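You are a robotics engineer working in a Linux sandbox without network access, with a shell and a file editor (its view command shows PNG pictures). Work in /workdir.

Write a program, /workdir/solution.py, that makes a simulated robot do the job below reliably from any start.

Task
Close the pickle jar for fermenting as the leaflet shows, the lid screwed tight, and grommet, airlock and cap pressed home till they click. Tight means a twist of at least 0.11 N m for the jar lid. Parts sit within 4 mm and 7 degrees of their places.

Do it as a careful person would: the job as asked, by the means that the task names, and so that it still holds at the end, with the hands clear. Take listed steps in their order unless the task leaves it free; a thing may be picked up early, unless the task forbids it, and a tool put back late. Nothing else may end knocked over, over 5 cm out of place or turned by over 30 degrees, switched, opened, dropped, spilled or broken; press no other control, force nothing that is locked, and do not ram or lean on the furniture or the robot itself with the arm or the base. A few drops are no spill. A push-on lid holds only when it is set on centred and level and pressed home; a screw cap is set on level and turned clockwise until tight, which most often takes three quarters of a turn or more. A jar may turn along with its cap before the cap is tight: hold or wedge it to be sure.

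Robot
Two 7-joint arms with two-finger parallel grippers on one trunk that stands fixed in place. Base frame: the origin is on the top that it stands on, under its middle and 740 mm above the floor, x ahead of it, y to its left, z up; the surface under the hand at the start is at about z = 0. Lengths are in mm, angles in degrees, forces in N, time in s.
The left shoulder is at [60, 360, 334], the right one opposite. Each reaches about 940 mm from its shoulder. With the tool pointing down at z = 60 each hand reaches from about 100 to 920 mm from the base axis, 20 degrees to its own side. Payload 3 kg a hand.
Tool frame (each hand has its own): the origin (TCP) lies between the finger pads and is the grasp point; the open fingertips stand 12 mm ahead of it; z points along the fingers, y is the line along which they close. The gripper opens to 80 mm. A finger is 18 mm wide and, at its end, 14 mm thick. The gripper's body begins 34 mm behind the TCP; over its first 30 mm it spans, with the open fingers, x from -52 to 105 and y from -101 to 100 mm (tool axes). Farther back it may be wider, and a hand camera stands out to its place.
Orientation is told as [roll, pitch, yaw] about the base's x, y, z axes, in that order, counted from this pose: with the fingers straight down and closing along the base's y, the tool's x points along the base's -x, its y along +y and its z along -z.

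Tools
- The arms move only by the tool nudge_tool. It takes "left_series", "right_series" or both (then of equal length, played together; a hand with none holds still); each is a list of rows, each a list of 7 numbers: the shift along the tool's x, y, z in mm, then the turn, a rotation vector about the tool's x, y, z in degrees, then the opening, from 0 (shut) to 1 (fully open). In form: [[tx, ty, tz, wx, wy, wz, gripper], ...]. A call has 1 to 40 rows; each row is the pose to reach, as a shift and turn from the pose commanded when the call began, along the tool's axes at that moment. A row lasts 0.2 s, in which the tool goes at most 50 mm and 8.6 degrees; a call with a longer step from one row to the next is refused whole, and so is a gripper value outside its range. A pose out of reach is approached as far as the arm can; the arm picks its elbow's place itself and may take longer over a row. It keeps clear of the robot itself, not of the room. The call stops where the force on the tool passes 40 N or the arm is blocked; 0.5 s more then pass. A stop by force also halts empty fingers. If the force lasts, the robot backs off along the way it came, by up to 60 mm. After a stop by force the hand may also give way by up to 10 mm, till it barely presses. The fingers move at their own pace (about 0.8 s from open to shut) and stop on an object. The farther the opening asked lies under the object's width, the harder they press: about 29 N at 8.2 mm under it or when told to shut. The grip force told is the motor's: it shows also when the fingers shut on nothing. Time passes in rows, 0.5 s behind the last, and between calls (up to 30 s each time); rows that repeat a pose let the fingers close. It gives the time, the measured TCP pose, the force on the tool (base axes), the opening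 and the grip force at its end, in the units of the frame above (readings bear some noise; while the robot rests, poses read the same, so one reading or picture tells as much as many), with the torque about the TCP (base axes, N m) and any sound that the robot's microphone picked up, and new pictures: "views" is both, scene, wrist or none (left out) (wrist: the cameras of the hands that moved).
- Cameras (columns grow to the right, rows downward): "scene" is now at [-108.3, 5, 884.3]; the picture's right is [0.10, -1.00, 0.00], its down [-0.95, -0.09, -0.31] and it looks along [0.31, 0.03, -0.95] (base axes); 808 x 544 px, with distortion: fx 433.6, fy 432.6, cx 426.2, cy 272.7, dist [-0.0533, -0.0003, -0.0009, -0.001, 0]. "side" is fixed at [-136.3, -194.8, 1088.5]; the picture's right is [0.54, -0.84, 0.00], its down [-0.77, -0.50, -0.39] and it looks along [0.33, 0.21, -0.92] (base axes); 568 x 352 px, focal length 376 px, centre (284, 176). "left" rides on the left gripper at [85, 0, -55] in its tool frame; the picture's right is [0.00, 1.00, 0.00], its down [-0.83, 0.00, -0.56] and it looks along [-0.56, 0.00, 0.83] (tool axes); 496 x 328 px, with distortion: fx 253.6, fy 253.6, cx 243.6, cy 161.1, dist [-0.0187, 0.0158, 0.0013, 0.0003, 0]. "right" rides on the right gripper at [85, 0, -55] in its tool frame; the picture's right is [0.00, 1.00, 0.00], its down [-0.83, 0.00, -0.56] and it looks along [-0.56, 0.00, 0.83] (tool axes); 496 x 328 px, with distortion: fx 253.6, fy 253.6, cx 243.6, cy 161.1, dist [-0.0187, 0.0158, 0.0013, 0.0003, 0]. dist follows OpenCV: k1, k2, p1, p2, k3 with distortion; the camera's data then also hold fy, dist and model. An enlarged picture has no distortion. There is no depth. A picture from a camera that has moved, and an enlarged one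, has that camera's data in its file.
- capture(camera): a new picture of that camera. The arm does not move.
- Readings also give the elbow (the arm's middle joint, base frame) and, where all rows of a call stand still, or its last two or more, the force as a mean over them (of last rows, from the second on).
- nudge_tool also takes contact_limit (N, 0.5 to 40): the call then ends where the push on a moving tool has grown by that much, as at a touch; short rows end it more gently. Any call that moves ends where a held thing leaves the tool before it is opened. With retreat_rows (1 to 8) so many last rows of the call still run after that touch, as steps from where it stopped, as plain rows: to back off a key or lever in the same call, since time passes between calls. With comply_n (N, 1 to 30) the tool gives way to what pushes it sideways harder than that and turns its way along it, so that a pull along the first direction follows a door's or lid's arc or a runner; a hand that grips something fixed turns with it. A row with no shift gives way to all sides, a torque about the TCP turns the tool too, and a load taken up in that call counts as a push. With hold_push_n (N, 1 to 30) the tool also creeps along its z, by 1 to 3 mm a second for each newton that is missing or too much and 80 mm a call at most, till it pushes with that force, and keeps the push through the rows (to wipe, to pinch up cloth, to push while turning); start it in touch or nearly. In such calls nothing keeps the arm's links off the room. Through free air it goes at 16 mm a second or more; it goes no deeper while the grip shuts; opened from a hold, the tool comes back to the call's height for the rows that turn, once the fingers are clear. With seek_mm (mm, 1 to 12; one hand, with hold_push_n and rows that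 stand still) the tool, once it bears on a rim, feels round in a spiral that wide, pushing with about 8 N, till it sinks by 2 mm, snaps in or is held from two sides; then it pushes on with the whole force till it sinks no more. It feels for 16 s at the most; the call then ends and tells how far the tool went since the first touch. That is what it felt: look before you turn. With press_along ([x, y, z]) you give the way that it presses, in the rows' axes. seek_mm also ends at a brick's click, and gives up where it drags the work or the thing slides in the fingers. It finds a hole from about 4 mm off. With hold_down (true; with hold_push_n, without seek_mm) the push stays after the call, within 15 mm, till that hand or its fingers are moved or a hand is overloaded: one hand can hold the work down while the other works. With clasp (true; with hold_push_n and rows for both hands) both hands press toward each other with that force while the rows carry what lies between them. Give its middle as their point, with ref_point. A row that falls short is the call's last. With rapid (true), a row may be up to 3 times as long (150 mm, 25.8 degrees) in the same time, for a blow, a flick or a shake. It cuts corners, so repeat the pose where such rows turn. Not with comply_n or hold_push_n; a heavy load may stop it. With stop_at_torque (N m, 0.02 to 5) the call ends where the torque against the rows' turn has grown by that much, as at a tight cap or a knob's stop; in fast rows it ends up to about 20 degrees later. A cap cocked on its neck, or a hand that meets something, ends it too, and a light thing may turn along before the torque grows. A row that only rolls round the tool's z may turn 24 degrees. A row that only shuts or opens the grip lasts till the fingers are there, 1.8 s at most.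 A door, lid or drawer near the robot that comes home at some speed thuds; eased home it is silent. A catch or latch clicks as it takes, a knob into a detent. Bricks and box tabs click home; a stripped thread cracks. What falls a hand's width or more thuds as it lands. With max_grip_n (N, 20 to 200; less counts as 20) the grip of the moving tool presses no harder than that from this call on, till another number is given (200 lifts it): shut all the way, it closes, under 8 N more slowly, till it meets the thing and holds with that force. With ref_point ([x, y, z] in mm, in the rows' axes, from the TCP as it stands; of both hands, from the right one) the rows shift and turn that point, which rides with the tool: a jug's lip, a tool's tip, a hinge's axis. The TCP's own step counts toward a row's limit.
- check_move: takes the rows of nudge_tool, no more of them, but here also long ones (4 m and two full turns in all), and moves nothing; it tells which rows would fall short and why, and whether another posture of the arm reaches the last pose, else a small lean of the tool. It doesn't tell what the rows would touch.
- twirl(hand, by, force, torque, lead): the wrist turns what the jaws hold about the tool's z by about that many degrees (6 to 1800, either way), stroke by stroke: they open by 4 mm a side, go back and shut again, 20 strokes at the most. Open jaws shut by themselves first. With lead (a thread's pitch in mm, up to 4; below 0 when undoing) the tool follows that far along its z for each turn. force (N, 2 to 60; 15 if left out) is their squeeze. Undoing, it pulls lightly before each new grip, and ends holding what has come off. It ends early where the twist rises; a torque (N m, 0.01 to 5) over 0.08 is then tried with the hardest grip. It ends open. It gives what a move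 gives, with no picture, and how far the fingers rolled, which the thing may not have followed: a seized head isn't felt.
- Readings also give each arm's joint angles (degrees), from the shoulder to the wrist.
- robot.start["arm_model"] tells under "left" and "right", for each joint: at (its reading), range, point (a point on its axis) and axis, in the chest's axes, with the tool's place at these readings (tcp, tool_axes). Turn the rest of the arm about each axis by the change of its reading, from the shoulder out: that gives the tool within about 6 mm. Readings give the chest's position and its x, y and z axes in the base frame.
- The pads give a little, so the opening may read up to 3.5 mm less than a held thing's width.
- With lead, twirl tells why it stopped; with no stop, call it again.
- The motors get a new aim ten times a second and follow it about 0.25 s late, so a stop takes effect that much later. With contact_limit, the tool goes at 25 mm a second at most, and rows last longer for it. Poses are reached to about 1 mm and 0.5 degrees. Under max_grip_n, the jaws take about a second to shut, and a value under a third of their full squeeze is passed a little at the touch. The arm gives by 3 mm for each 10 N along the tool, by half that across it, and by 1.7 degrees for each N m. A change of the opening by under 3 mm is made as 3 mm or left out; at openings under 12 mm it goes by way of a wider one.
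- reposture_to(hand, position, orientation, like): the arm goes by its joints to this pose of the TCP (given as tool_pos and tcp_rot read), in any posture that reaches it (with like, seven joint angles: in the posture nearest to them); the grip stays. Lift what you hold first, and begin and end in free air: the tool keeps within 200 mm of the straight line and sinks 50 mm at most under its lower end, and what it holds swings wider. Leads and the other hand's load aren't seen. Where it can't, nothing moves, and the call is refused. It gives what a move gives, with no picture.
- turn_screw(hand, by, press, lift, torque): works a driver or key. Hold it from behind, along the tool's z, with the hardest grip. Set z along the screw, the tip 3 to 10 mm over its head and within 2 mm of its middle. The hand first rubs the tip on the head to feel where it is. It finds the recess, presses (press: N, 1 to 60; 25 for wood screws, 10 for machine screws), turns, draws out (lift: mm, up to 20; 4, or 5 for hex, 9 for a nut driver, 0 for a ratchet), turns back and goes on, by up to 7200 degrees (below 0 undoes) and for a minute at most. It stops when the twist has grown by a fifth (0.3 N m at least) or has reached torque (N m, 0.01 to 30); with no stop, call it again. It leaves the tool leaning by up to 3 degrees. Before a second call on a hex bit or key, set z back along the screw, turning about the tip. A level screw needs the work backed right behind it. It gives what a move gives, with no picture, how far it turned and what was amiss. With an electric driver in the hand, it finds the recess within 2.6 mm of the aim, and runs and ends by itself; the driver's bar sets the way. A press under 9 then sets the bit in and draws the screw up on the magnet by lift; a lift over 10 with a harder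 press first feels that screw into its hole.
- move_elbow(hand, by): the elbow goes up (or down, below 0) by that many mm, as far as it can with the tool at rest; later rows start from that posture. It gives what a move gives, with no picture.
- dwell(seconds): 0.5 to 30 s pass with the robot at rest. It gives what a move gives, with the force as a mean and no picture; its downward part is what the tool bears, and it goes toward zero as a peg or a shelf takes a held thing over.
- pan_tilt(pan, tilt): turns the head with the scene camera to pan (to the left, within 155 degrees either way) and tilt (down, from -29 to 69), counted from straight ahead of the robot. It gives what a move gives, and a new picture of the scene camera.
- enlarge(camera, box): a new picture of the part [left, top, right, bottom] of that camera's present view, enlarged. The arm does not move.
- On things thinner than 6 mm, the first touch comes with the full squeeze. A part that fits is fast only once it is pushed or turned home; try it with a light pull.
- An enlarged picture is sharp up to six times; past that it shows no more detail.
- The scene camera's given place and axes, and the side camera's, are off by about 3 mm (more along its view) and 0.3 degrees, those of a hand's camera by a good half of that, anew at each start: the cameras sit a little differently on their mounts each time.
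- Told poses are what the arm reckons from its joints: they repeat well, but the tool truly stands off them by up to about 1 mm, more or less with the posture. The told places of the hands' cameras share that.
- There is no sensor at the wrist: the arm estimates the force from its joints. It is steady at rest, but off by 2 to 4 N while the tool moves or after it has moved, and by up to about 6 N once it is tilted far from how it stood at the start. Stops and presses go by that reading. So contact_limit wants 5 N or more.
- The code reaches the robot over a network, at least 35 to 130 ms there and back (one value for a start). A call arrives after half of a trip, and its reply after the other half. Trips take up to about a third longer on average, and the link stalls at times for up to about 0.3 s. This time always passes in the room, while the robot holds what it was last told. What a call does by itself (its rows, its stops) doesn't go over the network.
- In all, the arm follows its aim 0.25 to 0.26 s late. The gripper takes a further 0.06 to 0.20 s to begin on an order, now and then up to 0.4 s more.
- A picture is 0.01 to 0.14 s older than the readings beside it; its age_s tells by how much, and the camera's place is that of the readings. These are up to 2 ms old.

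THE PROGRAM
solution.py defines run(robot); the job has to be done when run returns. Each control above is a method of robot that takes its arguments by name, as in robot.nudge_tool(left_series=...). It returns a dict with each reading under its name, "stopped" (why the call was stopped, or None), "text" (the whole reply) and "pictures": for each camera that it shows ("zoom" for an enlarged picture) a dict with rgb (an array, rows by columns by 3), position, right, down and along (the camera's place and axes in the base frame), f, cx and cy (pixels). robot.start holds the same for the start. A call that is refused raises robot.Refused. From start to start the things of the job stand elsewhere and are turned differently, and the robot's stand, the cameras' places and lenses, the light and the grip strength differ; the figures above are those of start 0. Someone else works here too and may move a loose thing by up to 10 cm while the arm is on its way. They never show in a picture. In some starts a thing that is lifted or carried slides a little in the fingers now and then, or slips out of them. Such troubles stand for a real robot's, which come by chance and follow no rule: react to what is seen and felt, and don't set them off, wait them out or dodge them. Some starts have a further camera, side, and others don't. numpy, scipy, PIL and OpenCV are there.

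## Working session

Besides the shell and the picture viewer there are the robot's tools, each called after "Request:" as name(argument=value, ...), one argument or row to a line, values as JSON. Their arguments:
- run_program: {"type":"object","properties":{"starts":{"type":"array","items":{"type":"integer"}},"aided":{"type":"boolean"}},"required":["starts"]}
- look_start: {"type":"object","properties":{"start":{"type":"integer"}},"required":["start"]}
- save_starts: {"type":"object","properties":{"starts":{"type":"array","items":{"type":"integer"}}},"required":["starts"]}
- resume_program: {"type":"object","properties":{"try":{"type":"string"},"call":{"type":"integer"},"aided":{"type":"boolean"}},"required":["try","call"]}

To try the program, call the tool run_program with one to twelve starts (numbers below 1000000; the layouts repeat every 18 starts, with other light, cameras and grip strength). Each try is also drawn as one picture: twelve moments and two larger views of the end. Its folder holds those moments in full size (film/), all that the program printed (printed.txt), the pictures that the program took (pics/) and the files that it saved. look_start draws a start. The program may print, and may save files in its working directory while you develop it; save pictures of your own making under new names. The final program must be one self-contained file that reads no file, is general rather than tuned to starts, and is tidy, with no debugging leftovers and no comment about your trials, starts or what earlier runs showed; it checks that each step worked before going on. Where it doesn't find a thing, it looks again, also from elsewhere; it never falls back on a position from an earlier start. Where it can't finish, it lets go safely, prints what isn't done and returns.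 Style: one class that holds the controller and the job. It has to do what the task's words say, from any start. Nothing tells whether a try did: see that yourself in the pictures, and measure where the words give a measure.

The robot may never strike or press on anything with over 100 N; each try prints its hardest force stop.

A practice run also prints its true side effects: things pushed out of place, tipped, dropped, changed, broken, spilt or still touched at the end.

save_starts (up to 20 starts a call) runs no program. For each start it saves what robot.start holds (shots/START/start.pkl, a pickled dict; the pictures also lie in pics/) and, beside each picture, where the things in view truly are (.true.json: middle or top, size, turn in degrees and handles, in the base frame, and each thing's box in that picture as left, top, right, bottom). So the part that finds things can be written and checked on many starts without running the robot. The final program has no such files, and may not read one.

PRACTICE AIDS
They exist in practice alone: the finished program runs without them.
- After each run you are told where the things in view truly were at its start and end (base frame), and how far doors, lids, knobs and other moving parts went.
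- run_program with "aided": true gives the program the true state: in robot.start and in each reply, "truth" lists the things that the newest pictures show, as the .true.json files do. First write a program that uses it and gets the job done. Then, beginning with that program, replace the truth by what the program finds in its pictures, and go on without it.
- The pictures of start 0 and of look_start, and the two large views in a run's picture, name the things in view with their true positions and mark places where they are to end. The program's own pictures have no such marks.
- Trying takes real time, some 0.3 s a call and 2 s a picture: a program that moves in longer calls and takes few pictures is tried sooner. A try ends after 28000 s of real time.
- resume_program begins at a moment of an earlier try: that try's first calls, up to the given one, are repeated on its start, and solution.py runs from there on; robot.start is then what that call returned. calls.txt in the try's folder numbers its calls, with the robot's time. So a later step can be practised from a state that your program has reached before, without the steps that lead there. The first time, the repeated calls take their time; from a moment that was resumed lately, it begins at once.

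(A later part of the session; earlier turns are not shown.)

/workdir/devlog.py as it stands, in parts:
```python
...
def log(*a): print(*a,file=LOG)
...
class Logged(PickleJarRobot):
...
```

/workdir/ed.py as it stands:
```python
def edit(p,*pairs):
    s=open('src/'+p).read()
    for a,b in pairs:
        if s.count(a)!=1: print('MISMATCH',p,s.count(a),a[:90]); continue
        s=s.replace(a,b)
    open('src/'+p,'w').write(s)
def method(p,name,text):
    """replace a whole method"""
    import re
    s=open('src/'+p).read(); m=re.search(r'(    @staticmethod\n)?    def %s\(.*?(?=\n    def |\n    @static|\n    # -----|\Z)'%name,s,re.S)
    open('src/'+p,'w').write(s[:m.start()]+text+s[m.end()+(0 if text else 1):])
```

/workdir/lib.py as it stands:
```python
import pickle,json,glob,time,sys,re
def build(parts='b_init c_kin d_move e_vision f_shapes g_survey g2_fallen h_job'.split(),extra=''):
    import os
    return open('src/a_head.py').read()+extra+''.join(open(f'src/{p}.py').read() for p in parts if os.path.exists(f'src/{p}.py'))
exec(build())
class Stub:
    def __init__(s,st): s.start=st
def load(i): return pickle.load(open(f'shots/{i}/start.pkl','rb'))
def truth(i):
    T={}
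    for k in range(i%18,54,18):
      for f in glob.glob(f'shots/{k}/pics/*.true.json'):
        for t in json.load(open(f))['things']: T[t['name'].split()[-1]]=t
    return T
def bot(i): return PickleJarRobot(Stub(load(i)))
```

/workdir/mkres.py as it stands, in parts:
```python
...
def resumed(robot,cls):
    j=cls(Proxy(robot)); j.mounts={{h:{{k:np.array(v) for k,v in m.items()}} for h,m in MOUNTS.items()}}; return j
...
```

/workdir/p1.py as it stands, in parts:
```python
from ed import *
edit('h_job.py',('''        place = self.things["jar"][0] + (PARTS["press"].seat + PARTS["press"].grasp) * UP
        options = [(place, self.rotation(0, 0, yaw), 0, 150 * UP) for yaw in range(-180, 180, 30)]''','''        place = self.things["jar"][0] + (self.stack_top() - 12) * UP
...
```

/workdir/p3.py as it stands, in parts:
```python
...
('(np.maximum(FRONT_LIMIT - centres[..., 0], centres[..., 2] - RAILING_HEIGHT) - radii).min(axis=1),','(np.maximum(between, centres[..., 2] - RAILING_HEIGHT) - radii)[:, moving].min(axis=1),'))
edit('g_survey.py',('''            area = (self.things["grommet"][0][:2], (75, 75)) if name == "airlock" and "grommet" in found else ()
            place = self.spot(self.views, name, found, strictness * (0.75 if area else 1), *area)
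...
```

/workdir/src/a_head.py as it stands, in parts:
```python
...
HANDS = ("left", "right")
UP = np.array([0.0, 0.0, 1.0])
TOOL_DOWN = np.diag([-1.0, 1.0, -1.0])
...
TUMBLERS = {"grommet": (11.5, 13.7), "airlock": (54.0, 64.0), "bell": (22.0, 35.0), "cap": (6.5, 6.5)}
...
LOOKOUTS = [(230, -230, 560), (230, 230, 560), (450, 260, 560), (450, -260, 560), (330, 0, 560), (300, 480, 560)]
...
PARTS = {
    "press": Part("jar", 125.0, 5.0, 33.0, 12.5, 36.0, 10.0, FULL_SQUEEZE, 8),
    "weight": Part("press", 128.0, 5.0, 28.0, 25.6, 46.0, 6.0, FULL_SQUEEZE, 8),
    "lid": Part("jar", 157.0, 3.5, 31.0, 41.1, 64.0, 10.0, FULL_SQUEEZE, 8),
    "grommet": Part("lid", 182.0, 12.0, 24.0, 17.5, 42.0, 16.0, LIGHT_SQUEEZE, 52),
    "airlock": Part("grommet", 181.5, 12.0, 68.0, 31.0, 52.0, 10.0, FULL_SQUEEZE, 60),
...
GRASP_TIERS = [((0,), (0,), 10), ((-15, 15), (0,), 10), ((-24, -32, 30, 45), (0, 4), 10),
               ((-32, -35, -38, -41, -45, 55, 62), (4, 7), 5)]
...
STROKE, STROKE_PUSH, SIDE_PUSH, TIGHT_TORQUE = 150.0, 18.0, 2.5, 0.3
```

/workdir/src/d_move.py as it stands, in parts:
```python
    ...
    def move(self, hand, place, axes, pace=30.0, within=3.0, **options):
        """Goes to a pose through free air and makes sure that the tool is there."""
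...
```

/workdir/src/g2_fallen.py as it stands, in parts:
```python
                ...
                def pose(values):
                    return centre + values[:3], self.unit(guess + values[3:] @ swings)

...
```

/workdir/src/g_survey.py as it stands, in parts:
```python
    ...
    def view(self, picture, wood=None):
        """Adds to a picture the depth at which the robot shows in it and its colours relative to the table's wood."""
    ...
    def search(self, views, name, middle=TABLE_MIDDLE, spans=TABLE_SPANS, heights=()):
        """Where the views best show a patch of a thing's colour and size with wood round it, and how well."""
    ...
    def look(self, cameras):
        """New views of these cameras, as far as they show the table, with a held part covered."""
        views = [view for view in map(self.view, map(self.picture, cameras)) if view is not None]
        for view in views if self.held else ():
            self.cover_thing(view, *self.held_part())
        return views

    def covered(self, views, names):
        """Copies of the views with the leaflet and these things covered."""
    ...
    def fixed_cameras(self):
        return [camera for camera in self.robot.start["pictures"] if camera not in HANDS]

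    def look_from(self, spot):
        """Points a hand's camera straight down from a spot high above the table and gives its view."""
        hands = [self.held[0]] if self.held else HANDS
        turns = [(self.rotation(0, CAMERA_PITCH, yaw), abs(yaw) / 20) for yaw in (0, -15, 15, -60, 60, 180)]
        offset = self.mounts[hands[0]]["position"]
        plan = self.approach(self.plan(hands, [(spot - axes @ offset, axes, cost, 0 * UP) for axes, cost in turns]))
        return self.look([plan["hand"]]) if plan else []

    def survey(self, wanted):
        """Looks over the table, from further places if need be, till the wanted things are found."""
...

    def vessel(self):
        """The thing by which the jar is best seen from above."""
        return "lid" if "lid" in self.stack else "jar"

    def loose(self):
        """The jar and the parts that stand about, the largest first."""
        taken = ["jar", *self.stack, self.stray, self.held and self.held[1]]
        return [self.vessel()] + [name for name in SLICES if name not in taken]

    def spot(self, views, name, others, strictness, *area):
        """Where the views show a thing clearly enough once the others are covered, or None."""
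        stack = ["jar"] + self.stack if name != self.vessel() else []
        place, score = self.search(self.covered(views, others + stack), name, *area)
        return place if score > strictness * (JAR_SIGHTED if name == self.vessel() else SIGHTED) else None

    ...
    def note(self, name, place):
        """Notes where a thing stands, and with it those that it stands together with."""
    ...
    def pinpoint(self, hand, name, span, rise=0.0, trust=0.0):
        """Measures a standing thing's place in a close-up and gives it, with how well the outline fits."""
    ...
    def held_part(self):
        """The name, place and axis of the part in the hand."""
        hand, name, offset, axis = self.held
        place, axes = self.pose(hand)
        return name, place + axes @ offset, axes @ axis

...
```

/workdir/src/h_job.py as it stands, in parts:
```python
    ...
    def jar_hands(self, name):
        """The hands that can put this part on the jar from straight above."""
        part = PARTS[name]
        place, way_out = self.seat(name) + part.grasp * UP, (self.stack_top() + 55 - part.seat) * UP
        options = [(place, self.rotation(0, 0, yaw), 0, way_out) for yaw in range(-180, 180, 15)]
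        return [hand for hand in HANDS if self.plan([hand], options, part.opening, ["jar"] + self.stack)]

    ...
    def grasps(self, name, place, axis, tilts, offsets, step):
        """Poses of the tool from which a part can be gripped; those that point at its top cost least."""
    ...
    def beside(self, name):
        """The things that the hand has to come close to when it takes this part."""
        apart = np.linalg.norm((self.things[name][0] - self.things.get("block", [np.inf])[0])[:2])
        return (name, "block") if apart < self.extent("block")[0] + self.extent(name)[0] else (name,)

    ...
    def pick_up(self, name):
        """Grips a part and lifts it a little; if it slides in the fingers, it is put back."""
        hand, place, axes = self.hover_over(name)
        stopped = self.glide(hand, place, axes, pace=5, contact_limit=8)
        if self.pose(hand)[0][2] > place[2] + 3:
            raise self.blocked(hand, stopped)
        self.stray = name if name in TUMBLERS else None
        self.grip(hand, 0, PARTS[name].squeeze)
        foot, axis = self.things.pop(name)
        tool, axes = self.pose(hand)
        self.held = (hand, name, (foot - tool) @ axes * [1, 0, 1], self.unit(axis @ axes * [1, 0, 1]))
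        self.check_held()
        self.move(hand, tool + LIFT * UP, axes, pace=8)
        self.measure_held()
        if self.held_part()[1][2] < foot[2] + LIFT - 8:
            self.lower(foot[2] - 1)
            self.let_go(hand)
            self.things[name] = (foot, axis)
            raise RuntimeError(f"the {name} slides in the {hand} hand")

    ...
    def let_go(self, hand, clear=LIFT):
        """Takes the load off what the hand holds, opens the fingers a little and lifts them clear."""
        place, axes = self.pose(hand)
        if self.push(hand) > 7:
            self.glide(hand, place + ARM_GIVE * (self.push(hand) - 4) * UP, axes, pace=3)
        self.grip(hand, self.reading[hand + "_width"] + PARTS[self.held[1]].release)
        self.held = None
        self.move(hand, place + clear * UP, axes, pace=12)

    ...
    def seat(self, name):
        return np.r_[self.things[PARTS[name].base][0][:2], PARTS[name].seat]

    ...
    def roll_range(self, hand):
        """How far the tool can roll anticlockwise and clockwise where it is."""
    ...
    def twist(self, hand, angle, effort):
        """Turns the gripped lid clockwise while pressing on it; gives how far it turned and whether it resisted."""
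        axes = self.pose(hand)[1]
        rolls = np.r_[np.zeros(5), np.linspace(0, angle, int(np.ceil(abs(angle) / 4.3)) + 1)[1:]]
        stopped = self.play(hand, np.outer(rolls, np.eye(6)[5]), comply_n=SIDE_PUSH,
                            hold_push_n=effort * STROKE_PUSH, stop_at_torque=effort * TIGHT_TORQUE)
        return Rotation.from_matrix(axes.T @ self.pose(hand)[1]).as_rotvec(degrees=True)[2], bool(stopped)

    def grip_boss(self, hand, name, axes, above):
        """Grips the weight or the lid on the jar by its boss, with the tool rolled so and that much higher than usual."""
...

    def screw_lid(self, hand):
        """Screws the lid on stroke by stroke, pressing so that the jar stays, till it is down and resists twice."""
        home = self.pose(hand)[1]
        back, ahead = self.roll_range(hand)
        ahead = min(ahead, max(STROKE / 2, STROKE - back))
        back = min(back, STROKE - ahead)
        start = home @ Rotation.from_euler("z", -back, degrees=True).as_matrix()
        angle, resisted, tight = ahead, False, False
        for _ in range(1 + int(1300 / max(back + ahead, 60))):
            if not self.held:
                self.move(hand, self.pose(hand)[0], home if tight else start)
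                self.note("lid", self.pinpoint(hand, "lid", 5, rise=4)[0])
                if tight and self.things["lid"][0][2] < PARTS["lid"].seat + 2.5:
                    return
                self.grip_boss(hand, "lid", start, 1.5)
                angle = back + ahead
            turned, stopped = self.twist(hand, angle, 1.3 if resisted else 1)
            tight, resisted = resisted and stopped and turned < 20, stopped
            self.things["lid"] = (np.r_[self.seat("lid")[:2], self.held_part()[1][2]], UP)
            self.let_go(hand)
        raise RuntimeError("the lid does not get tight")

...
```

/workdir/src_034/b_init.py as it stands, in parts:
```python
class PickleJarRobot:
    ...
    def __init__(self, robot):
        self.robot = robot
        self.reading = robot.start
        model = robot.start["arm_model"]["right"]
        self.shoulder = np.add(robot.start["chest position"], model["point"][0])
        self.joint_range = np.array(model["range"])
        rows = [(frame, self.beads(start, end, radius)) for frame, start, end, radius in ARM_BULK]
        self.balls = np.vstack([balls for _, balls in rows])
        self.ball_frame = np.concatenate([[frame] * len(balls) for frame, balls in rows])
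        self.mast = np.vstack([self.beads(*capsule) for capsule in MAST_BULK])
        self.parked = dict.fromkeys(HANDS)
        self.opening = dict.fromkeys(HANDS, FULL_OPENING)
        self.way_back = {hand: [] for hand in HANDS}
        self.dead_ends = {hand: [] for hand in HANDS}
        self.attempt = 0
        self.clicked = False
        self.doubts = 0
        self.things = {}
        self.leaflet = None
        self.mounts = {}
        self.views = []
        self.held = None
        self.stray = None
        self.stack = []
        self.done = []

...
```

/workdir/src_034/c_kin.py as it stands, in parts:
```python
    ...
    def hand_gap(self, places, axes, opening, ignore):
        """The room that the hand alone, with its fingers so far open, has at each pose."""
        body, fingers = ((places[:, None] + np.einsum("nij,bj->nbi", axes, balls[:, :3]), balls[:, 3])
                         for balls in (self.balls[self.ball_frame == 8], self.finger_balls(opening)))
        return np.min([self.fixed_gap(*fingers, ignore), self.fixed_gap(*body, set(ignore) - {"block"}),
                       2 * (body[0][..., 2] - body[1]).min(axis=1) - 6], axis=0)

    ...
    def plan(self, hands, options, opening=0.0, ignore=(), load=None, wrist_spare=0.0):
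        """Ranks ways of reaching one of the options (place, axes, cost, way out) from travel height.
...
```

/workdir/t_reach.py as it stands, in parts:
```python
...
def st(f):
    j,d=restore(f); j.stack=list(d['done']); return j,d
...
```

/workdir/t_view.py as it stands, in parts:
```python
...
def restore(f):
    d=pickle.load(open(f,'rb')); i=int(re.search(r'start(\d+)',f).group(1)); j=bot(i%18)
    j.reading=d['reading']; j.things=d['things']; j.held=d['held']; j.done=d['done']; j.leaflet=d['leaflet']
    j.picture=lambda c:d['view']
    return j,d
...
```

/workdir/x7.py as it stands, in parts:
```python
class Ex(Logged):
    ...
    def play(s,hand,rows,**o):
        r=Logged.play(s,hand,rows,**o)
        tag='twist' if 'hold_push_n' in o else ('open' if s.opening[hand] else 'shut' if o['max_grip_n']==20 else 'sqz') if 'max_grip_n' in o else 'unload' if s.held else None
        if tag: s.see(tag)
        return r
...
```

Request:
resume_program(
  try="042_start78",
  call=189,
  aided=true,
)

```text
start 78: the program crashed; ended at 349 s after 17 calls; force stops 0; side effects: pickles lid is still touched; picture: runs/044_start78/film.png
truly, at the start (base frame, mm): pickle jar middle [196.0, 41.0, 85.0], turned -111.0 degrees; pickle press middle [138.0, 211.0, 20.0], turned -122.0 degrees; stoneware weight middle [68.0, -139.0, 15.0], turned -80.0 degrees; airlock bell middle [292.0, 226.0, 22.0], turned -107.0 degrees; jar lid middle [8.0, 204.0, 17.0], turned -87.0 degrees; rubber grommet middle [217.0, -109.0, 29.0], turned -76.0 degrees; airlock middle [232.0, -170.0, 49.0], turned -76.0 degrees; dust cap middle [101.0, -222.0, 7.0], turned -89.0 degrees; leaflet middle [491.0, 338.0, 133.0], turned -99.0 degrees
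truly, at the end (base frame, mm): pickle jar middle [196.0, 41.0, 85.0], turned -111.0 degrees; pickle press middle [194.0, 38.0, 145.0], turned -120.0 degrees; stoneware weight middle [74.0, -138.0, 15.0], turned -79.0 degrees; airlock bell middle [292.0, 226.0, 22.0], turned -107.0 degrees; jar lid middle [258.0, 238.0, 453.0], turned -15.0 degrees; rubber grommet middle [217.0, -109.0, 29.0], turned -76.0 degrees; airlock middle [232.0, -170.0, 49.0], turned -76.0 degrees; dust cap middle [101.0, -222.0, 7.0], turned -89.0 degrees; parts block middle [225.0, -140.0, 14.0], turned -76.0 degrees; leaflet middle [491.0, 338.0, 133.0], turned -99.0 degrees
Traceback (most recent call last):
  File "solution.py", line 1691, in run
    j.see('start'); j.screw_lid(h); print(*j.out)
                    ~~~~~~~~~~~^^^
  File "solution.py", line 1656, in g
    try: return f(self,*a,**k)
                ~^^^^^^^^^^^^^
  File "solution.py", line 1405, in screw_lid
    self.grip_boss(hand, "lid", start, 1.5)
    ~~~~~~~~~~~~~~^^^^^^^^^^^^^^^^^^^^^^^^^
  File "solution.py", line 1373, in grip_boss
    self.check_held()
    ~~~~~~~~~~~~~~~^^
  File "solution.py", line 941, in check_held
    raise RuntimeError(f"the {name} is not in the {hand} hand")
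RuntimeError: the lid is not in the right hand
```

```bash
cd /workdir && rm -rf src_044 && cp -r src src_044 && cat ed.py
cat > t_lostlid.py <<'E'
"""Scores of the table search for lid/jar when the lid really sits on the jar (or weight/press inside it)."""
import glob,pickle,re,numpy as np,lib,t_view
print(open('t_view.py').read()[:900])
for r in sorted(glob.glob('runs/04[2]_*')+glob.glob('runs/034_*')):
    L=open(r+'/log.txt').read()
    print(r,re.findall(r'== recover (\w+)',L))
E
python3 t_lostlid.py
```

```text
def edit(p,*pairs):
    s=open('src/'+p).read()
    for a,b in pairs:
        if s.count(a)!=1: print('MISMATCH',p,s.count(a),a[:90]); continue
        s=s.replace(a,b)
    open('src/'+p,'w').write(s)
def method(p,name,text):
    """replace a whole method"""
    import re
    s=open('src/'+p).read(); m=re.search(r'(    @staticmethod\n)?    def %s\(.*?(?=\n    def |\n    @static|\n    # -----|\Z)'%name,s,re.S)
    open('src/'+p,'w').write(s[:m.start()]+text+s[m.end()+(0 if text else 1):])
from lib import *
def restore(f):
    d=pickle.load(open(f,'rb')); i=int(re.search(r'start(\d+)',f).group(1)); j=bot(i%18)
    j.reading=d['reading']; j.things=d['things']; j.held=d['held']; j.done=d['done']; j.leaflet=d['leaflet']
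    j.picture=lambda c:d['view']
    return j,d
if __name__=='__main__':
  for f in sys.argv[1:]:
    j,d=restore(f); v=j.view(d['view']); print(f,'uncovered',(v['cover']>0).mean(),j.search([v],'press',j.things['press'][0][:2],(125,125)))
    v=j.look(['right'])[0]; print('   with leaflet',(v['cover']>0).mean(),j.search([v],'press',j.things['press'][0][:2],(125,125)))

runs/034_start20 ['lid']
runs/034_start23 []
runs/034_start25 ['weight', 'weight', 'airlock', 'airlock', 'bell']
runs/034_start26 ['lid']
runs/034_start29 []
runs/034_start31 []
runs/034_start32 []
runs/034_start41 []
runs/034_start44 ['cap', 'cap', 'cap', 'cap']
runs/034_start64 ['lid', 'lid']
runs/034_start65 []
runs/034_start66 []
runs/042_start67 []
runs/042_start68 []
runs/042_start69 []
runs/042_start70 ['lid', 'lid']
runs/042_start71 []
runs/042_start72 ['grommet']
runs/042_start73 []
runs/042_start74 ['lid', 'lid', 'lid']
runs/042_start75 ['weight', 'weight', 'weight', 'weight', 'weight']
runs/042_start76 []
runs/042_start77 ['press', 'press']
runs/042_start78 ['lid', 'bell', 'bell']
```

```bash
cd /workdir && cat > t_lostlid.py <<'E'
"""Scores of the table search for lid/jar when the lid really sits on the jar."""
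import glob,pickle,re,numpy as np,lib,t_view
for r in ['042_start72','042_start78','034_start25','034_start44']:
    fs=sorted(glob.glob(f'runs/{r}/view*.pkl')); num=lambda f:int(re.findall(r'view(\d+)',f)[0])
    runs=[];cur=[]
    for f in fs:
        if cur and num(f)!=num(cur[-1])+1: runs.append(cur);cur=[]
        cur.append(f)
    runs.append(cur)
    for g in runs:
        if len(g)<3: continue
        d=pickle.load(open(g[0],'rb'))
        if 'lid' not in d['done']: continue
        views=[]
        for f in g:
            j,d=t_view.restore(f); v=j.view(d['view']); views+=[v] if v else []
        j.stack=['press','weight']; j.things={k:v for k,v in j.things.items() if k in('jar','press','weight')}
        was=j.things['jar'][0]
        p,s=j.search(j.covered(views,[]),'jar',was[:2],(125,125))
        a=j.search(j.covered(views,['jar']),'lid')
        j.note('jar',p); b=j.search(j.covered(views,['jar']),'lid')
        print(r,len(views),'jar',np.round(p-was),'%.2f'%s,'lid, jar right %.2f, jar wrong %.2f'%(a[1],b[1]),np.round(b[0]-was))
E
python3 t_lostlid.py
```

```text
042_start72 5 jar [ 3. -1.  0.] 0.08 lid, jar right 0.28, jar wrong 0.28 [-118.  301.    0.]
042_start78 8 jar [15. -9.  0.] 0.09 lid, jar right 0.25, jar wrong 0.25 [-147. -335.    0.]
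042_start78 4 jar [ 91. -37.   0.] 0.00 lid, jar right 0.22, jar wrong 0.22 [ -63. -363.    0.]
042_start78 11 jar [15.  3.  0.] 0.12 lid, jar right 0.27, jar wrong 0.27 [-149.  251.    0.]
042_start78 4 jar [-125. -125.    0.] 0.00 lid, jar right 0.25, jar wrong 0.25 [ -65. -377.    0.]
034_start25 11 jar [11.  7.  0.] 0.09 lid, jar right 0.31, jar wrong 0.31 [ -56. -291.    0.]
034_start25 4 jar [-125. -125.    0.] 0.00 lid, jar right 0.36, jar wrong 0.36 [188.  21.   0.]
034_start25 4 jar [-125. -125.    0.] 0.00 lid, jar right 0.38, jar wrong 0.38 [220. 177.   0.]
034_start25 4 jar [-125. -125.    0.] 0.00 lid, jar right 0.36, jar wrong 0.36 [224. -79.   0.]
034_start25 9 jar [15.  3.  0.] 0.08 lid, jar right 0.27, jar wrong 0.27 [-181.  260.    0.]
034_start25 4 jar [-125. -125.    0.] 0.00 lid, jar right 0.36, jar wrong 0.36 [219. 172.   0.]
034_start44 8 jar [15. 11.  0.] 0.14 lid, jar right 0.23, jar wrong 0.23 [-284.  146.    0.]
034_start44 4 jar [-125. -125.    0.] 0.00 lid, jar right 0.28, jar wrong 0.28 [-272.  106.    0.]
034_start44 8 jar [19. 19.  0.] 0.12 lid, jar right 0.27, jar wrong 0.27 [-296.  147.    0.]
034_start44 14 jar [19. 15.  0.] 0.14 lid, jar right 0.29, jar wrong 0.29 [-295.  147.    0.]
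034_start44 3 jar [-125. -125.    0.] 0.00 lid, jar right 0.21, jar wrong 0.21 [-279. -617.    0.]
034_start44 18 jar [23. 23.  0.] 0.14 lid, jar right 0.32, jar wrong 0.32 [-375.  -93.    0.]
034_start44 3 jar [-125. -125.    0.] 0.00 lid, jar right 0.21, jar wrong 0.21 [-279. -613.    0.]
```

```bash
cd /workdir && cat > /tmp/e.py <<'E'
from ed import *
method('h_job.py','twist','''    def twist(self, hand, home, end):
        """Turns the gripped lid clockwise, pressing on it, till the tool is rolled so far; tells if it resisted twice."""
        resisted = False
        for _ in range(8):
            angle = end - Rotation.from_matrix(home.T @ self.pose(hand)[1]).as_rotvec(degrees=True)[2]
            if angle < 5:
                break
            angle, effort = (min(angle, 25), 1.3) if resisted else (min(angle, STROKE), 1)
            rolls = np.r_[np.zeros(5), np.linspace(0, angle, int(np.ceil(angle / 4.3)) + 1)[1:]]
            stopped = self.play(hand, np.outer(rolls, np.eye(6)[5]), comply_n=SIDE_PUSH,
                                hold_push_n=effort * STROKE_PUSH, stop_at_torque=effort * TIGHT_TORQUE)
            if stopped and resisted:
                return True
            resisted = bool(stopped)
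        return False
''')
method('h_job.py','screw_lid','''    def screw_lid(self, hand):
        """Screws the lid on stroke by stroke, pressing so that the jar stays, till it is down and resists twice."""
        home = self.pose(hand)[1]
        back, ahead = self.roll_range(hand)
        start, tight = home @ Rotation.from_euler("z", -back, degrees=True).as_matrix(), False
        for _ in range(2 + int(1300 / max(back + ahead, 60))):
            if not self.held:
                self.move(hand, self.pose(hand)[0], home)
                self.note("lid", self.pinpoint(hand, "lid", 5, rise=4)[0])
                if tight and self.things["lid"][0][2] < PARTS["lid"].seat + 2.5:
                    return
                self.move(hand, self.pose(hand)[0], start)
                self.note("lid", self.pinpoint(hand, "lid", 3, rise=2)[0])
                self.grip_boss(hand, "lid", start, 1.5)
            tight = self.twist(hand, home, ahead)
            self.things["lid"] = (np.r_[self.seat("lid")[:2], self.held_part()[1][2]], UP)
            self.let_go(hand)
        raise RuntimeError("the lid does not get tight")
''')
edit('h_job.py',('''            self.stray = name
        self.survey([self.vessel()]''','''            self.stray = name
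        if self.lost_over_jar and (name in TUMBLERS or not self.on_table(name)):
            # It may have fallen into its place.
            self.things[name], self.clicked = (self.seat(name), UP), False
            self.stack.append(name)
        self.lost_over_jar = False
        self.survey([self.vessel()]'''))
edit('g_survey.py',('''            self.held = None
            raise RuntimeError(f"the {name} is not in''','''            off_centre = np.linalg.norm((self.held_part()[1] - self.seat(name))[:2])
            self.held, self.lost_over_jar = None, off_centre < 25 and name not in self.stack
            raise RuntimeError(f"the {name} is not in'''),
('''    def vessel(self):''','''    def on_table(self, name):
        """Whether a large part shows clearly anywhere on the table."""
        views = [view for spot in LOOKOUTS for view in self.look_from(np.array(spot, float))]
        return self.spot(views + self.look(self.fixed_cameras()), name, self.loose(), 1) is not None

    def vessel(self):'''))
edit('b_init.py',('''        self.stray = None
''','''        self.stray = None
        self.lost_over_jar = False
'''))
E
python3 - < /tmp/e.py; grep -n "def seat" -A2 src/h_job.py; grep -n "STROKE" src/*.py | cut -c1-150
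```

```text
201:    def seat(self, name):
202-        return np.r_[self.things[PARTS[name].base][0][:2], PARTS[name].seat]
203-
src/a_head.py:135:STROKE, STROKE_PUSH, SIDE_PUSH, TIGHT_TORQUE = 150.0, 18.0, 2.5, 0.3
src/h_job.py:258:            while angle < STROKE:
src/h_job.py:274:            angle, effort = (min(angle, 25), 1.3) if resisted else (min(angle, STROKE), 1)
src/h_job.py:277:                                hold_push_n=effort * STROKE_PUSH, stop_at_torque=effort * TIGHT_TORQUE)
```

```bash
cd /workdir && cat > /tmp/e.py <<'E'
from ed import *
edit('h_job.py',('''                self.move(hand, self.pose(hand)[0], home)
                self.note("lid", self.pinpoint(hand, "lid", 5, rise=4)[0])
''','''                for axes in [home] if tight else [home, start]:
                    self.move(hand, self.pose(hand)[0], axes)
                self.note("lid", self.pinpoint(hand, "lid", 5, rise=5)[0])
'''),('''                self.move(hand, self.pose(hand)[0], start)
                self.note("lid", self.pinpoint(hand, "lid", 3, rise=2)[0])
''',''))
E
python3 - < /tmp/e.py
cat > x8.py <<'E'
class Ex(Logged):
    on=False; last=None; out=[]
    def see(s,tag,h):
        T={t['name'].split()[-1]:t for t in s.robot.capture(camera=h).get('truth',[])}
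        now='%d,%d'%tuple(np.subtract(T['press']['centre'],T['jar']['centre'])[:2]) if 'press' in T and 'jar' in T else '?'
        log('   SEE',tag,*[(k,T[k]['centre'],T[k]['yaw']) for k in('jar','press','lid') if k in T])
        s.out.append(tag+('' if now==s.last else '['+now+']')); s.last=now
    def play(s,hand,rows,**o):
        r=Logged.play(s,hand,rows,**o)
        tag=('T!' if r else 'T') if 'hold_push_n' in o else ('o' if s.opening[hand] else 's' if o['max_grip_n']==20 else 'q') if 'max_grip_n' in o else None
        if tag and s.on: s.see(tag,hand)
        return r
def run(robot):
    j=resumed(robot,Ex); h='right'; j.opening[h]=0.; j.on=True
    j.things={'jar':(np.array([147.7,-9.4,0]),UP),'press':(np.array([147.7,-9.4,125]),UP),'weight':(np.array([147.7,-9.4,128]),UP),'lid':(np.array([147.7,-9.4,157]),UP)}
    j.stack=['press','weight','lid']; j.held=(h,'lid',np.array([0,0,31.6]),-UP)
    j.see('start',h); j.screw_lid(h); print(*j.out)
E
python3 mkres.py 034_start64 x8.py
```

```text
(no output)
```

Request:
resume_program(
  try="034_start64",
  call=154,
  aided=true,
)

```text
start 64: the program ran to its end; ended at 379 s after 44 calls; force stops 0; side effects: none; picture: runs/045_start64/film.png
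truly, at the start (base frame, mm): pickle jar middle [148.0, -10.0, 85.0], turned -89.0 degrees; pickle press middle [227.0, 234.0, 20.0], turned -82.0 degrees; stoneware weight middle [86.0, -176.0, 15.0], turned -125.0 degrees; airlock bell middle [213.0, 316.0, 22.0], turned -130.0 degrees; jar lid middle [57.0, 216.0, 17.0], turned -89.0 degrees; rubber grommet middle [339.0, -97.0, 29.0], turned -102.0 degrees; airlock middle [326.0, -158.0, 49.0], turned -102.0 degrees; dust cap middle [223.0, -166.0, 7.0], turned -90.0 degrees; leaflet middle [468.0, 224.0, 133.0], turned -105.0 degrees; parts block middle [333.0, -129.0, 14.0], turned -102.0 degrees
truly, at the end (base frame, mm): pickle jar middle [148.0, -10.0, 85.0], turned -87.0 degrees; pickle press middle [148.0, -9.0, 145.0], turned -91.0 degrees; airlock bell middle [213.0, 316.0, 22.0], turned -130.0 degrees; jar lid middle [148.0, -10.0, 174.0], turned 164.0 degrees; rubber grommet middle [339.0, -97.0, 29.0], turned -102.0 degrees; airlock middle [326.0, -158.0, 49.0], turned -102.0 degrees; dust cap middle [223.0, -166.0, 7.0], turned -90.0 degrees; parts block middle [333.0, -129.0, 14.0], turned -102.0 degrees; leaflet middle [468.0, 224.0, 133.0], turned -105.0 degrees
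start[0,1] T[0,2] o s q T T o s q T! T![0,1] o
```

```bash
cd /workdir; d=$(ls -d runs/*_start64 | tail -1); grep -v "SEE [osq]" $d/log.txt | sed "s/'comply_n': 2.5, //; s/nudge //" | cut -c1-165 | head -60
```

```text
== screw_lid right
 304.8 r [147.6, -9.1, 192.7] [0.0, 0.7, -44.7] F [0.6, -1.5, 17.1] Mz -0.02 w 40.8 36.5  {'hold_push_n': 18.0, 'stop_at_torque': 0.3} 
   SEE T ('jar', [148.0, -10.0, 85.0], -89.0) ('press', [148.0, -8.0, 145.0], -93.0) ('lid', [148.0, -10.0, 178.0], -169.0)
 306.1 r [147.6, -9.2, 192.7] [0.0, 0.7, -44.7] F [2.5, 2.6, 5.8] Mz -0.04 w 40.8 36.7   
 307.5 r [147.6, -9.2, 192.7] [0.0, 0.7, -44.7] F [1.6, -0.9, 0.2] Mz -0.05 w 50.8 0.0  {'max_grip_n': 20} 
 308.9 r [147.8, -10.9, 216.1] [-0.5, 0.7, -44.7] F [-0.1, -1.1, 0.9] Mz -0.24 w 50.8 0.0   
 309.7 r [147.7, -9.6, 217.7] [0.0, 0.7, -45.2] F [-0.1, -1.0, 0.7] Mz -0.15 w 50.8 0.0   
 314.9 r [147.5, -9.4, 217.9] [0.2, 0.4, 105.4] F [-1.5, -1.1, -0.4] Mz -0.11 w 50.8 0.0   
 320.2 r [147.4, -9.4, 218.2] [0.0, -0.1, -105.0] F [0.1, -0.7, 0.2] Mz -0.18 w 50.8 0.0   
   FIT001 lid [148.0, -8.7, 161.2] moved [0.3, 0.7, 0.1] lean 0.0 q 0.52 err [0.0, 1.3, 0.2] tilt 0
 321.5 r [148.0, -8.7, 205.5] [0.0, -0.2, -105.1] F [-0.6, -1.0, 0.0] Mz 0.03 w 50.8 0.0   
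 322.7 r [147.8, -8.7, 194.3] [0.0, -0.2, -105.1] F [-0.3, -1.3, 1.8] Mz 0.01 w 50.8 0.1  {'contact_limit': 8} 
 324.6 r [147.8, -8.7, 194.4] [0.0, -0.2, -105.1] F [-0.4, -1.3, 1.9] Mz 0.0 w 41.6 18.7  {'max_grip_n': 20} 
 325.8 r [147.8, -8.7, 194.4] [0.0, -0.2, -105.1] F [-0.5, -1.3, 1.8] Mz -0.03 w 41.2 36.8  {'max_grip_n': 200} 
 334.6 r [147.7, -10.3, 192.6] [0.3, 0.5, 105.0] F [-0.6, -1.7, 17.8] Mz 0.01 w 41.2 37.0  {'hold_push_n': 18.0, 'stop_at_torque': 0.3} 
   SEE T ('jar', [148.0, -10.0, 85.0], -89.0) ('press', [148.0, -8.0, 145.0], -93.0) ('lid', [148.0, -10.0, 177.0], 41.0)
 343.3 r [146.9, -9.0, 190.4] [0.1, -0.6, -45.0] F [-3.0, 2.5, 14.8] Mz -0.09 w 41.2 36.6  {'hold_push_n': 18.0, 'stop_at_torque': 0.3} 
   SEE T ('jar', [148.0, -10.0, 85.0], -89.0) ('press', [148.0, -8.0, 145.0], -93.0) ('lid', [148.0, -10.0, 175.0], -108.0)
 344.5 r [146.9, -9.1, 190.4] [0.2, -0.5, -44.9] F [-2.6, 4.7, 7.2] Mz -0.09 w 41.2 37.1   
 346.0 r [146.8, -9.0, 190.4] [0.2, -0.6, -45.0] F [-2.7, -0.1, -0.9] Mz -0.09 w 51.2 0.0  {'max_grip_n': 20} 
 347.4 r [146.6, -11.8, 213.3] [-0.1, -0.8, -45.0] F [-2.5, -0.4, 0.0] Mz -0.06 w 51.2 0.0   
 348.2 r [146.6, -8.0, 215.7] [-0.2, -0.8, -45.0] F [-1.8, -1.0, -0.2] Mz -0.11 w 51.2 0.2   
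 353.4 r [146.5, -8.3, 216.2] [-0.1, -0.1, 104.9] F [-1.0, -1.0, 0.9] Mz -0.02 w 51.2 0.0   
 358.7 r [146.4, -8.7, 216.2] [-0.2, -0.2, -105.0] F [0.0, -1.2, -0.5] Mz -0.02 w 51.2 0.1   
   FIT002 lid [147.8, -8.7, 158.0] moved [-0.3, 0.0, 0.8] lean 0.0 q 0.54 err [-0.2, 1.3, -0.0] tilt 0
 360.0 r [148.0, -8.5, 202.6] [-0.2, -0.2, -105.1] F [-0.6, -0.8, 0.4] Mz 0.02 w 51.2 0.1   
 361.2 r [147.8, -8.7, 190.5] [0.1, 0.1, -105.1] F [-1.3, -0.6, -0.4] Mz -0.06 w 51.2 0.2  {'contact_limit': 8} 
 363.1 r [147.7, -8.7, 190.5] [0.1, 0.1, -105.1] F [-1.6, -0.5, -0.2] Mz -0.05 w 40.8 17.3  {'max_grip_n': 20} 
 364.2 r [147.7, -8.7, 190.5] [0.1, 0.1, -105.1] F [-1.5, -0.5, -0.3] Mz -0.08 w 40.8 36.3  {'max_grip_n': 200} 
 371.6 r [148.4, -9.7, 188.9] [0.0, 0.4, 163.0] F [-2.4, -2.2, 2.1] Mz -0.11 w 40.4 36.3  {'hold_push_n': 18.0, 'stop_at_torque': 0.3} [': the torque grew by the amo
   SEE T! ('jar', [148.0, -10.0, 85.0], -89.0) ('press', [148.0, -8.0, 145.0], -93.0) ('lid', [148.0, -10.0, 174.0], 162.0)
 373.8 r [148.1, -10.1, 188.5] [-0.4, 0.5, 162.8] F [-1.3, -3.0, 1.9] Mz -0.07 w 40.8 36.2  {'hold_push_n': 23.400000000000002, 'stop_at_torque': 0.39} [': the torqu
   SEE T! ('jar', [148.0, -10.0, 85.0], -87.0) ('press', [148.0, -9.0, 145.0], -91.0) ('lid', [148.0, -10.0, 174.0], 164.0)
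 374.9 r [148.2, -9.8, 188.6] [-0.4, 0.5, 162.8] F [-0.3, -1.2, 1.6] Mz -0.09 w 50.4 0.1  {'max_grip_n': 20} 
 376.3 r [147.6, -10.5, 214.7] [-0.4, 0.5, 162.8] F [-0.7, -1.5, 0.7] Mz 0.04 w 50.4 0.0   
 379.0 r [148.2, -10.2, 214.5] [0.0, 0.2, 104.7] F [-1.5, 1.0, 1.3] Mz -0.09 w 50.4 0.1   
   FIT003 lid [147.8, -11.0, 157.4] moved [-0.0, -2.3, 1.4] lean 0.0 q 0.54 err [-0.2, -1.0, 0.4] tilt 0
```

```bash
cd /workdir && cat t_reach.py | head -30; grep -n "==\|!!\|plan\|REFUSED\|WAY\|check\|search press\|search grom" runs/042_start77/log.txt | cut -c1-170 | head -48; ls runs/042_start77/view0[0-4]*
```

```text
from lib import *
from t_view import restore
def st(f):
    j,d=restore(f); j.stack=list(d['done']); return j,d
def best(j,name,verbose=False):
    handy=j.jar_hands()
    for least in (5,0):
        for k,tier in enumerate(GRASP_TIERS):
            for hands in (handy,[h for h in HANDS if h not in handy]):
                P=[p for p in j.plan(hands,j.grasps(name,*j.things[name],*tier),PARTS[name].opening,j.beside(name),(name,*j.things[name])) if p['room']>least]
                if P: return handy,least,k,P[0]['hand'],round(P[0]['room']),P[0]['park'],len(P)
    return handy,None
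if __name__=='__main__':
    j,d=st(sys.argv[1]); print({k:v[0].round() for k,v in j.things.items()},j.leaflet,j.stack); print(best(j,sys.argv[2]))
1:== survey
5:   plan ('right', 'park', 20.0, 'room', 73, [-105.1, 48.7, 142.9, 131.3, -0.2, 112.7, 53.6])
7:   plan ('right', 'park', 20.0, 'room', 28, [18.5, 38.2, 66.4, 69.0, -1.0, 99.4, 81.2])
12:   search press 4 [-44.0, -180.0, 0.0] 0.75 err [1.0, -1.0, 0.0] tilt 0
15:   search grommet 4 [122.5, 102.5, 19.0] 0.70 err [1.5, -1.5, -0.5] tilt 0
17:== mount press
18:== pick_up press
21:   plan ('left', 'park', 80.0, 'room', 1, [33.9, 25.0, 81.7, 100.0, -10.3, 80.3, 77.7])
23:   search grommet 1 [110.0, 47.5, 19.0] 0.46 err [-11.0, -56.5, -0.5] tilt 0
29:   search press 1 [-7.7, -107.5, 0.0] 0.63 err [-0.7, 0.5, 0.0] tilt 0
30:!! pick_up RuntimeError('no hand can reach the press')
31:!! mount RuntimeError('no hand can reach the press')
32:== recover press
34:== survey
36:   plan ('left', 'park', 80.0, 'room', 45, [4.7, 31.4, 74.0, 84.2, 3.9, 85.6, 90.7])
38:   plan ('left', 'park', 80.0, 'room', 66, [-105.7, 56.7, 141.2, 134.9, -0.1, 108.3, 69.3])
42:   search press 4 [-8.0, -108.0, 0.0] 0.67 err [-1.0, 0.0, 0.0] tilt 0
45:   search grommet 4 [120.0, 102.5, 19.0] 0.71 err [-1.0, -1.5, -0.5] tilt 0
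47:== mount press
48:== pick_up press
49:!! pick_up RuntimeError('no hand can reach the press')
50:!! mount RuntimeError('no hand can reach the press')
51:== recover press
52:== survey
54:   plan ('left', 'park', 80.0, 'room', 28, [18.5, 38.2, 66.4, 69.0, -1.0, 99.4, 81.2])
56:   plan ('left', 'park', 80.0, 'room', 73, [-105.1, 48.7, 142.9, 131.3, -0.2, 112.7, 53.6])
60:   search press 4 [-8.0, -108.0, 0.0] 0.66 err [-1.0, 0.0, 0.0] tilt 0
63:   search grommet 4 [120.0, 102.5, 19.0] 0.70 err [-1.0, -1.5, -0.5] tilt 0
66:   plan ('left', 'park', 80.0, 'room', 55, [-69.4, 10.3, 85.6, 94.7, 0.3, 117.0, 19.2])
70:   search press 7 [-8.0, -112.0, 0.0] 0.65 err [-1.0, -4.0, 0.0] tilt 0
73:   search grommet 7 [120.0, 102.5, 19.0] 0.71 err [-1.0, -1.5, -0.5] tilt 0
75:== mount press
76:== pick_up press
78:   plan ('left', 'park', 80.0, 'room', 1, [59.4, 27.9, 58.5, 83.3, -25.2, 122.9, -182.2])
81:   search grommet 1 [130.0, 117.5, 19.0] 0.38 err [9.0, 13.5, -0.5] tilt 0
90:== set_down
94:   REFUSED reposture_to it found no way there; nothing moved
97:   plan ('left', 'park', 110.0, 'room', 1, [37.0, 32.5, 54.0, 75.6, -38.4, 123.5, -199.3])
105:== pick_up press
109:   plan ('left', 'park', 110.0, 'room', 21, [66.2, -2.5, 0.0, 111.3, 0.0, 71.1, -53.8])
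121:== insert press
125:   plan ('left', 'park', 110.0, 'room', 24, [85.6, -5.7, -0.5, 115.0, -0.8, 71.4, -49.7])
139:== inspect left press
141:== mount weight
142:== pick_up weight
146:   plan ('left', 'park', 110.0, 'room', 62, [64.9, -25.7, 0.0, 134.8, 0.0, 70.9, -45.1])
158:== insert weight
162:   plan ('left', 'park', 110.0, 'room', 33, [78.9, -1.2, -5.9, 109.8, -0.5, 71.6, -61.9])
runs/042_start77/view001.pkl
runs/042_start77/view002.pkl
runs/042_start77/view003.pkl
runs/042_start77/view004.pkl
runs/042_start77/view005.pkl
runs/042_start77/view006.pkl
runs/042_start77/view009.pkl
runs/042_start77/view010.pkl
runs/042_start77/view011.pkl
runs/042_start77/view012.pkl
runs/042_start77/view013.pkl
runs/042_start77/view014.pkl
runs/042_start77/view015.pkl
runs/042_start77/view016.pkl
runs/042_start77/view017.pkl
runs/042_start77/view018.pkl
runs/042_start77/view019.pkl
runs/042_start77/view020.pkl
runs/042_start77/view021.pkl
runs/042_start77/view022.pkl
runs/042_start77/view026.pkl
runs/042_start77/view028.pkl
runs/042_start77/view029.pkl
runs/042_start77/view033.pkl
runs/042_start77/view040.pkl
runs/042_start77/view041.pkl
runs/042_start77/view045.pkl
```

```bash
cd /workdir && grep -n "== insert grommet" -A42 runs/042_start72/log.txt | cut -c1-170 | uniq -f1 -c | head -40; grep -n "== pick_up grommet" -A6 runs/042_start72/log.txt | cut -c1-170
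```

```text
      1 233:== insert grommet
      1 234- 407.9 nudge r [240.6, -133.7, 113.6] [0.2, 15.0, 90.2] F [0.8, -0.4, -3.1] Mz -0.02 w 15.1 16.9   
      1 235- 410.3 nudge r [238.4, -133.7, 400.4] [-0.2, 14.8, 90.1] F [-0.6, 0.8, -1.3] Mz -0.04 w 15.1 16.8   
     12 236-   REFUSED reposture_to it found no way there; nothing moved
      1 248-   plan None
     12 249-   REFUSED reposture_to it found no way there; nothing moved
      1 261-   plan None
     12 262-   REFUSED reposture_to it found no way there; nothing moved
      1 274-   plan None
      1 275-!! insert RuntimeError('the grommet cannot be brought to the jar')
      1 --
      1 291:== insert grommet
      1 292- 433.5 repos r [161.7, -5.1, 400.4] [-0.2, 14.6, 59.8] F [-0.1, 2.3, -1.1] Mz -0.03 w 15.1 16.7   
      1 293-   plan ('right', 'park', 80.0, 'room', 75, [70.9, -24.5, 1.2, 131.5, 3.5, 87.4, 11.3])
      1 294- 435.6 nudge r [162.0, -4.4, 270.6] [0.3, 14.8, 60.2] F [0.0, 0.2, 2.2] Mz -0.01 w 15.1 17.0   
      1 295-   FIT066 grommet [161.5, -4.9, 246.2] moved [0.0, 0.0, 0.1] lean 0.3 q 0.52 err [-0.4, 0.1, 0.7] tilt 0
      1 296-   FIT067 lid [161.9, -7.3, 157.0] moved [0.3, -1.9, 0.0] lean 0.0 q 0.67 err [-0.1, -0.3, 0.0] tilt 0
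      1 297-   SLANT 15 lean 0
      1 298- 438.0 nudge r [161.6, -6.8, 245.4] [-0.2, 14.6, 60.1] F [1.7, -1.5, 1.5] Mz 0.03 w 15.1 16.9  {'contact_limit': 8} 
      1 299-   FIT068 lid [161.9, -7.9, 157.0] moved [-0.1, -0.6, 0.0] lean 0.0 q 0.60 err [-0.1, -0.9, 0.0] tilt 0
      1 300-   SLANT 15 lean 0
      1 301- 440.3 nudge r [162.6, -7.5, 229.3] [0.3, 14.8, 60.3] F [-0.4, -0.6, 2.8] Mz -0.04 w 21.9 20.3  {'contact_limit': 8} 
      1 302-   FIT069 lid [161.9, -7.9, 157.0] moved [0.0, -0.0, 0.0] lean 0.0 q 0.57 err [-0.1, -0.9, 0.0] tilt 0
      1 303-   FIT070 grommet [162.1, -8.0, 204.4] moved [0.0, 0.0, -0.6] lean 0.3 q 0.52 err [0.2, -0.0, 0.9] tilt 1
      1 304-   SLANT 15 lean 0
      1 305- 441.9 nudge r [162.4, -7.0, 219.6] [-0.2, 14.6, 60.2] F [-0.1, 0.0, 1.3] Mz -0.04 w 22.2 22.4  {'contact_limit': 8} 
      1 306- 442.7 nudge r [162.4, -7.0, 219.8] [-0.2, 14.6, 60.2] F [-0.1, -0.1, 1.3] Mz -0.03 w 22.2 22.0  {'contact_limit': 8} 
      1 307- 443.5 nudge r [162.5, -8.0, 218.7] [0.3, 14.8, 60.3] F [0.5, 0.9, 1.4] Mz 0.04 w 22.2 22.1  {'contact_limit': 8} 
      1 308- 444.2 nudge r [161.4, -7.3, 219.2] [-0.2, 14.6, 60.2] F [0.0, -0.1, 0.6] Mz 0.03 w 22.2 22.0  {'contact_limit': 8} 
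      1 309- 446.5 nudge r [162.1, -7.2, 208.9] [-0.2, 14.6, 60.2] F [-0.9, 1.8, 2.0] Mz 0.03 w 22.2 21.9  {'contact_limit': 6.0} [": the force on the tool changed by as much as 
      1 310- 447.5 nudge r [162.0, -7.2, 208.8] [-0.2, 14.6, 60.2] F [-1.0, 1.7, 1.2] Mz 0.03 w 38.2 0.1  {'max_grip_n': 20} 
      1 311- 449.3 nudge r [161.7, -7.6, 258.8] [-0.2, 14.6, 60.2] F [2.3, -2.8, -3.2] Mz -0.15 w 38.2 0.0   
      1 312-== tamp grommet
      1 313- 452.8 nudge r [162.0, -5.0, 270.8] [0.3, 14.8, 59.8] F [-0.7, 2.1, -0.8] Mz -0.01 w 38.2 0.1   
      1 314- 454.4 nudge r [161.9, -4.1, 399.8] [-0.4, 14.7, 60.1] F [1.0, 1.9, -1.3] Mz -0.09 w 38.2 0.1   
      1 315- 455.8 repos r [161.5, -7.3, 400.3] [0.1, 0.2, 90.1] F [-0.9, 1.0, 0.5] Mz -0.09 w 38.2 0.1   
      1 316-   plan ('right', 'park', 80.0, 'room', 45, [73.9, -34.8, -0.0, 141.8, -0.0, 73.0, -16.1])
      1 317- 457.2 nudge r [161.6, -7.3, 400.3] [0.1, 0.2, 90.0] F [-0.9, 1.1, 0.5] Mz -0.07 w 42.2 0.2  {'max_grip_n': 20} 
      1 318- 459.0 nudge r [162.4, -8.0, 254.9] [0.0, -0.2, 90.0] F [0.2, 0.5, -1.3] Mz 0.0 w 42.2 0.0   
      1 319-   FIT071 lid [162.0, -8.3, 157.0] moved [0.2, -0.4, 0.0] lean 0.0 q 0.55 err [0.0, -1.3, 0.0] tilt 0
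218:== pick_up grommet
219- 383.6 nudge r [162.6, -5.9, 256.8] [-0.2, -0.3, 120.1] F [0.3, 2.5, -0.8] Mz -0.09 w 50.5 0.0   
220- 385.2 nudge r [162.7, -5.6, 399.7] [0.0, 0.0, 119.6] F [1.3, -0.2, -0.8] Mz 0.04 w 50.5 0.0   
221- 390.2 repos r [240.5, -133.6, 400.1] [0.1, 14.9, 90.1] F [-1.6, 1.1, -1.8] Mz -0.01 w 50.5 0.0   
222-   plan ('right', 'park', 80.0, 'room', 17, [-77.8, 50.7, 147.3, 142.3, -26.7, 98.9, -7.2])
223- 391.5 nudge r [240.4, -133.5, 400.0] [0.1, 14.9, 90.1] F [-1.8, 1.1, -1.9] Mz 0.0 w 42.5 0.0  {'max_grip_n': 20} 
224- 394.5 nudge r [240.0, -133.6, 113.7] [0.2, 14.9, 90.2] F [0.7, 0.9, -0.7] Mz -0.05 w 42.5 0.0   
```

```bash
cd /workdir && sed -n 277,290p runs/042_start72/log.txt | grep -v search | cut -c1-150; for r in runs/042_* runs/034_*; do echo -n "$(grep -c REFUSED $r/log.txt) "; done; echo; cat > t_77.py <<'E'
from t_reach import *
import time
j,d=st('runs/042_start77/view013.pkl')
print({k:v[0].round() for k,v in j.things.items()},j.leaflet)
j.things['press']=(np.array([-7.,-108,0]),UP)
name='press'; handy=j.jar_hands(name); print(handy)
for k,tier in enumerate(GRASP_TIERS):
    opts=j.grasps(name,*j.things[name],*tier)
    places,axes=np.array([o[0] for o in opts]),np.array([o[1] for o in opts])
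    sp=j.hand_gap(places,axes,36,j.beside(name))
    print(k,len(opts),'hand gap>0:',(sp>0).sum(),'max',sp.max().round(1))
    for h in HANDS:
        for att in (0,1,2,3):
            j.attempt=att
            P=j.plan([h],opts,36,j.beside(name),(name,*j.things[name]))
            if P: p=max(P,key=lambda p:p['room']); print('   ',h,att,len(P),round(p['room'],1),p['joints'].round(),Rotation.from_matrix(p['axes']@TOOL_DOWN).as_euler('xyz',degrees=True).round())
E
python3 t_77.py
```

```text
== recover grommet
== survey
   REFUSED reposture_to it found no way there; nothing moved
   REFUSED reposture_to it found no way there; nothing moved
   REFUSED reposture_to it found no way there; nothing moved
 419.5 repos r [267.2, -218.2, 464.0] [-0.1, 34.0, 15.0] F [-0.3, 1.3, -2.5] Mz -0.04 w 15.1 17.1   
   plan ('right', 'park', 80.0, 'room', 75, [-99.0, 45.5, 142.3, 129.6, -3.5, 115.5, 42.9])
 424.8 repos r [268.5, 231.8, 463.7] [0.2, 34.1, 0.1] F [0.9, -2.0, 0.4] Mz -0.1 w 15.1 17.0   
   plan ('right', 'park', 80.0, 'room', 29, [18.5, 38.3, 66.2, 69.8, -1.1, 98.6, 81.0])
== mount grommet
0 1 5 6 0 39 5 4 4 0 2 16 6 14 6 12 0 0 0 9 8 16 0 0 
{'jar': array([ 108., -164.,    0.]), 'lid': array([ 288., -316.,    0.]), 'weight': array([236., -16.,   0.]), 'press': array([  -8., -107.,    0.]), 'cap': array([215., 128.,   0.]), 'bell': array([ 178., -428.,    0.]), 'grommet': array([122., 102.,  19.]), 'airlock': array([ 92., 158.,   8.]), 'block': array([108., 130.,   0.])} (np.float64(478.0), np.float64(-294.0), 92)
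['left']
0 36 hand gap>0: 3 max 14.0
1 72 hand gap>0: 9 max 9.9
2 288 hand gap>0: 23 max 23.8
3 1008 hand gap>0: 91 max 32.5
```

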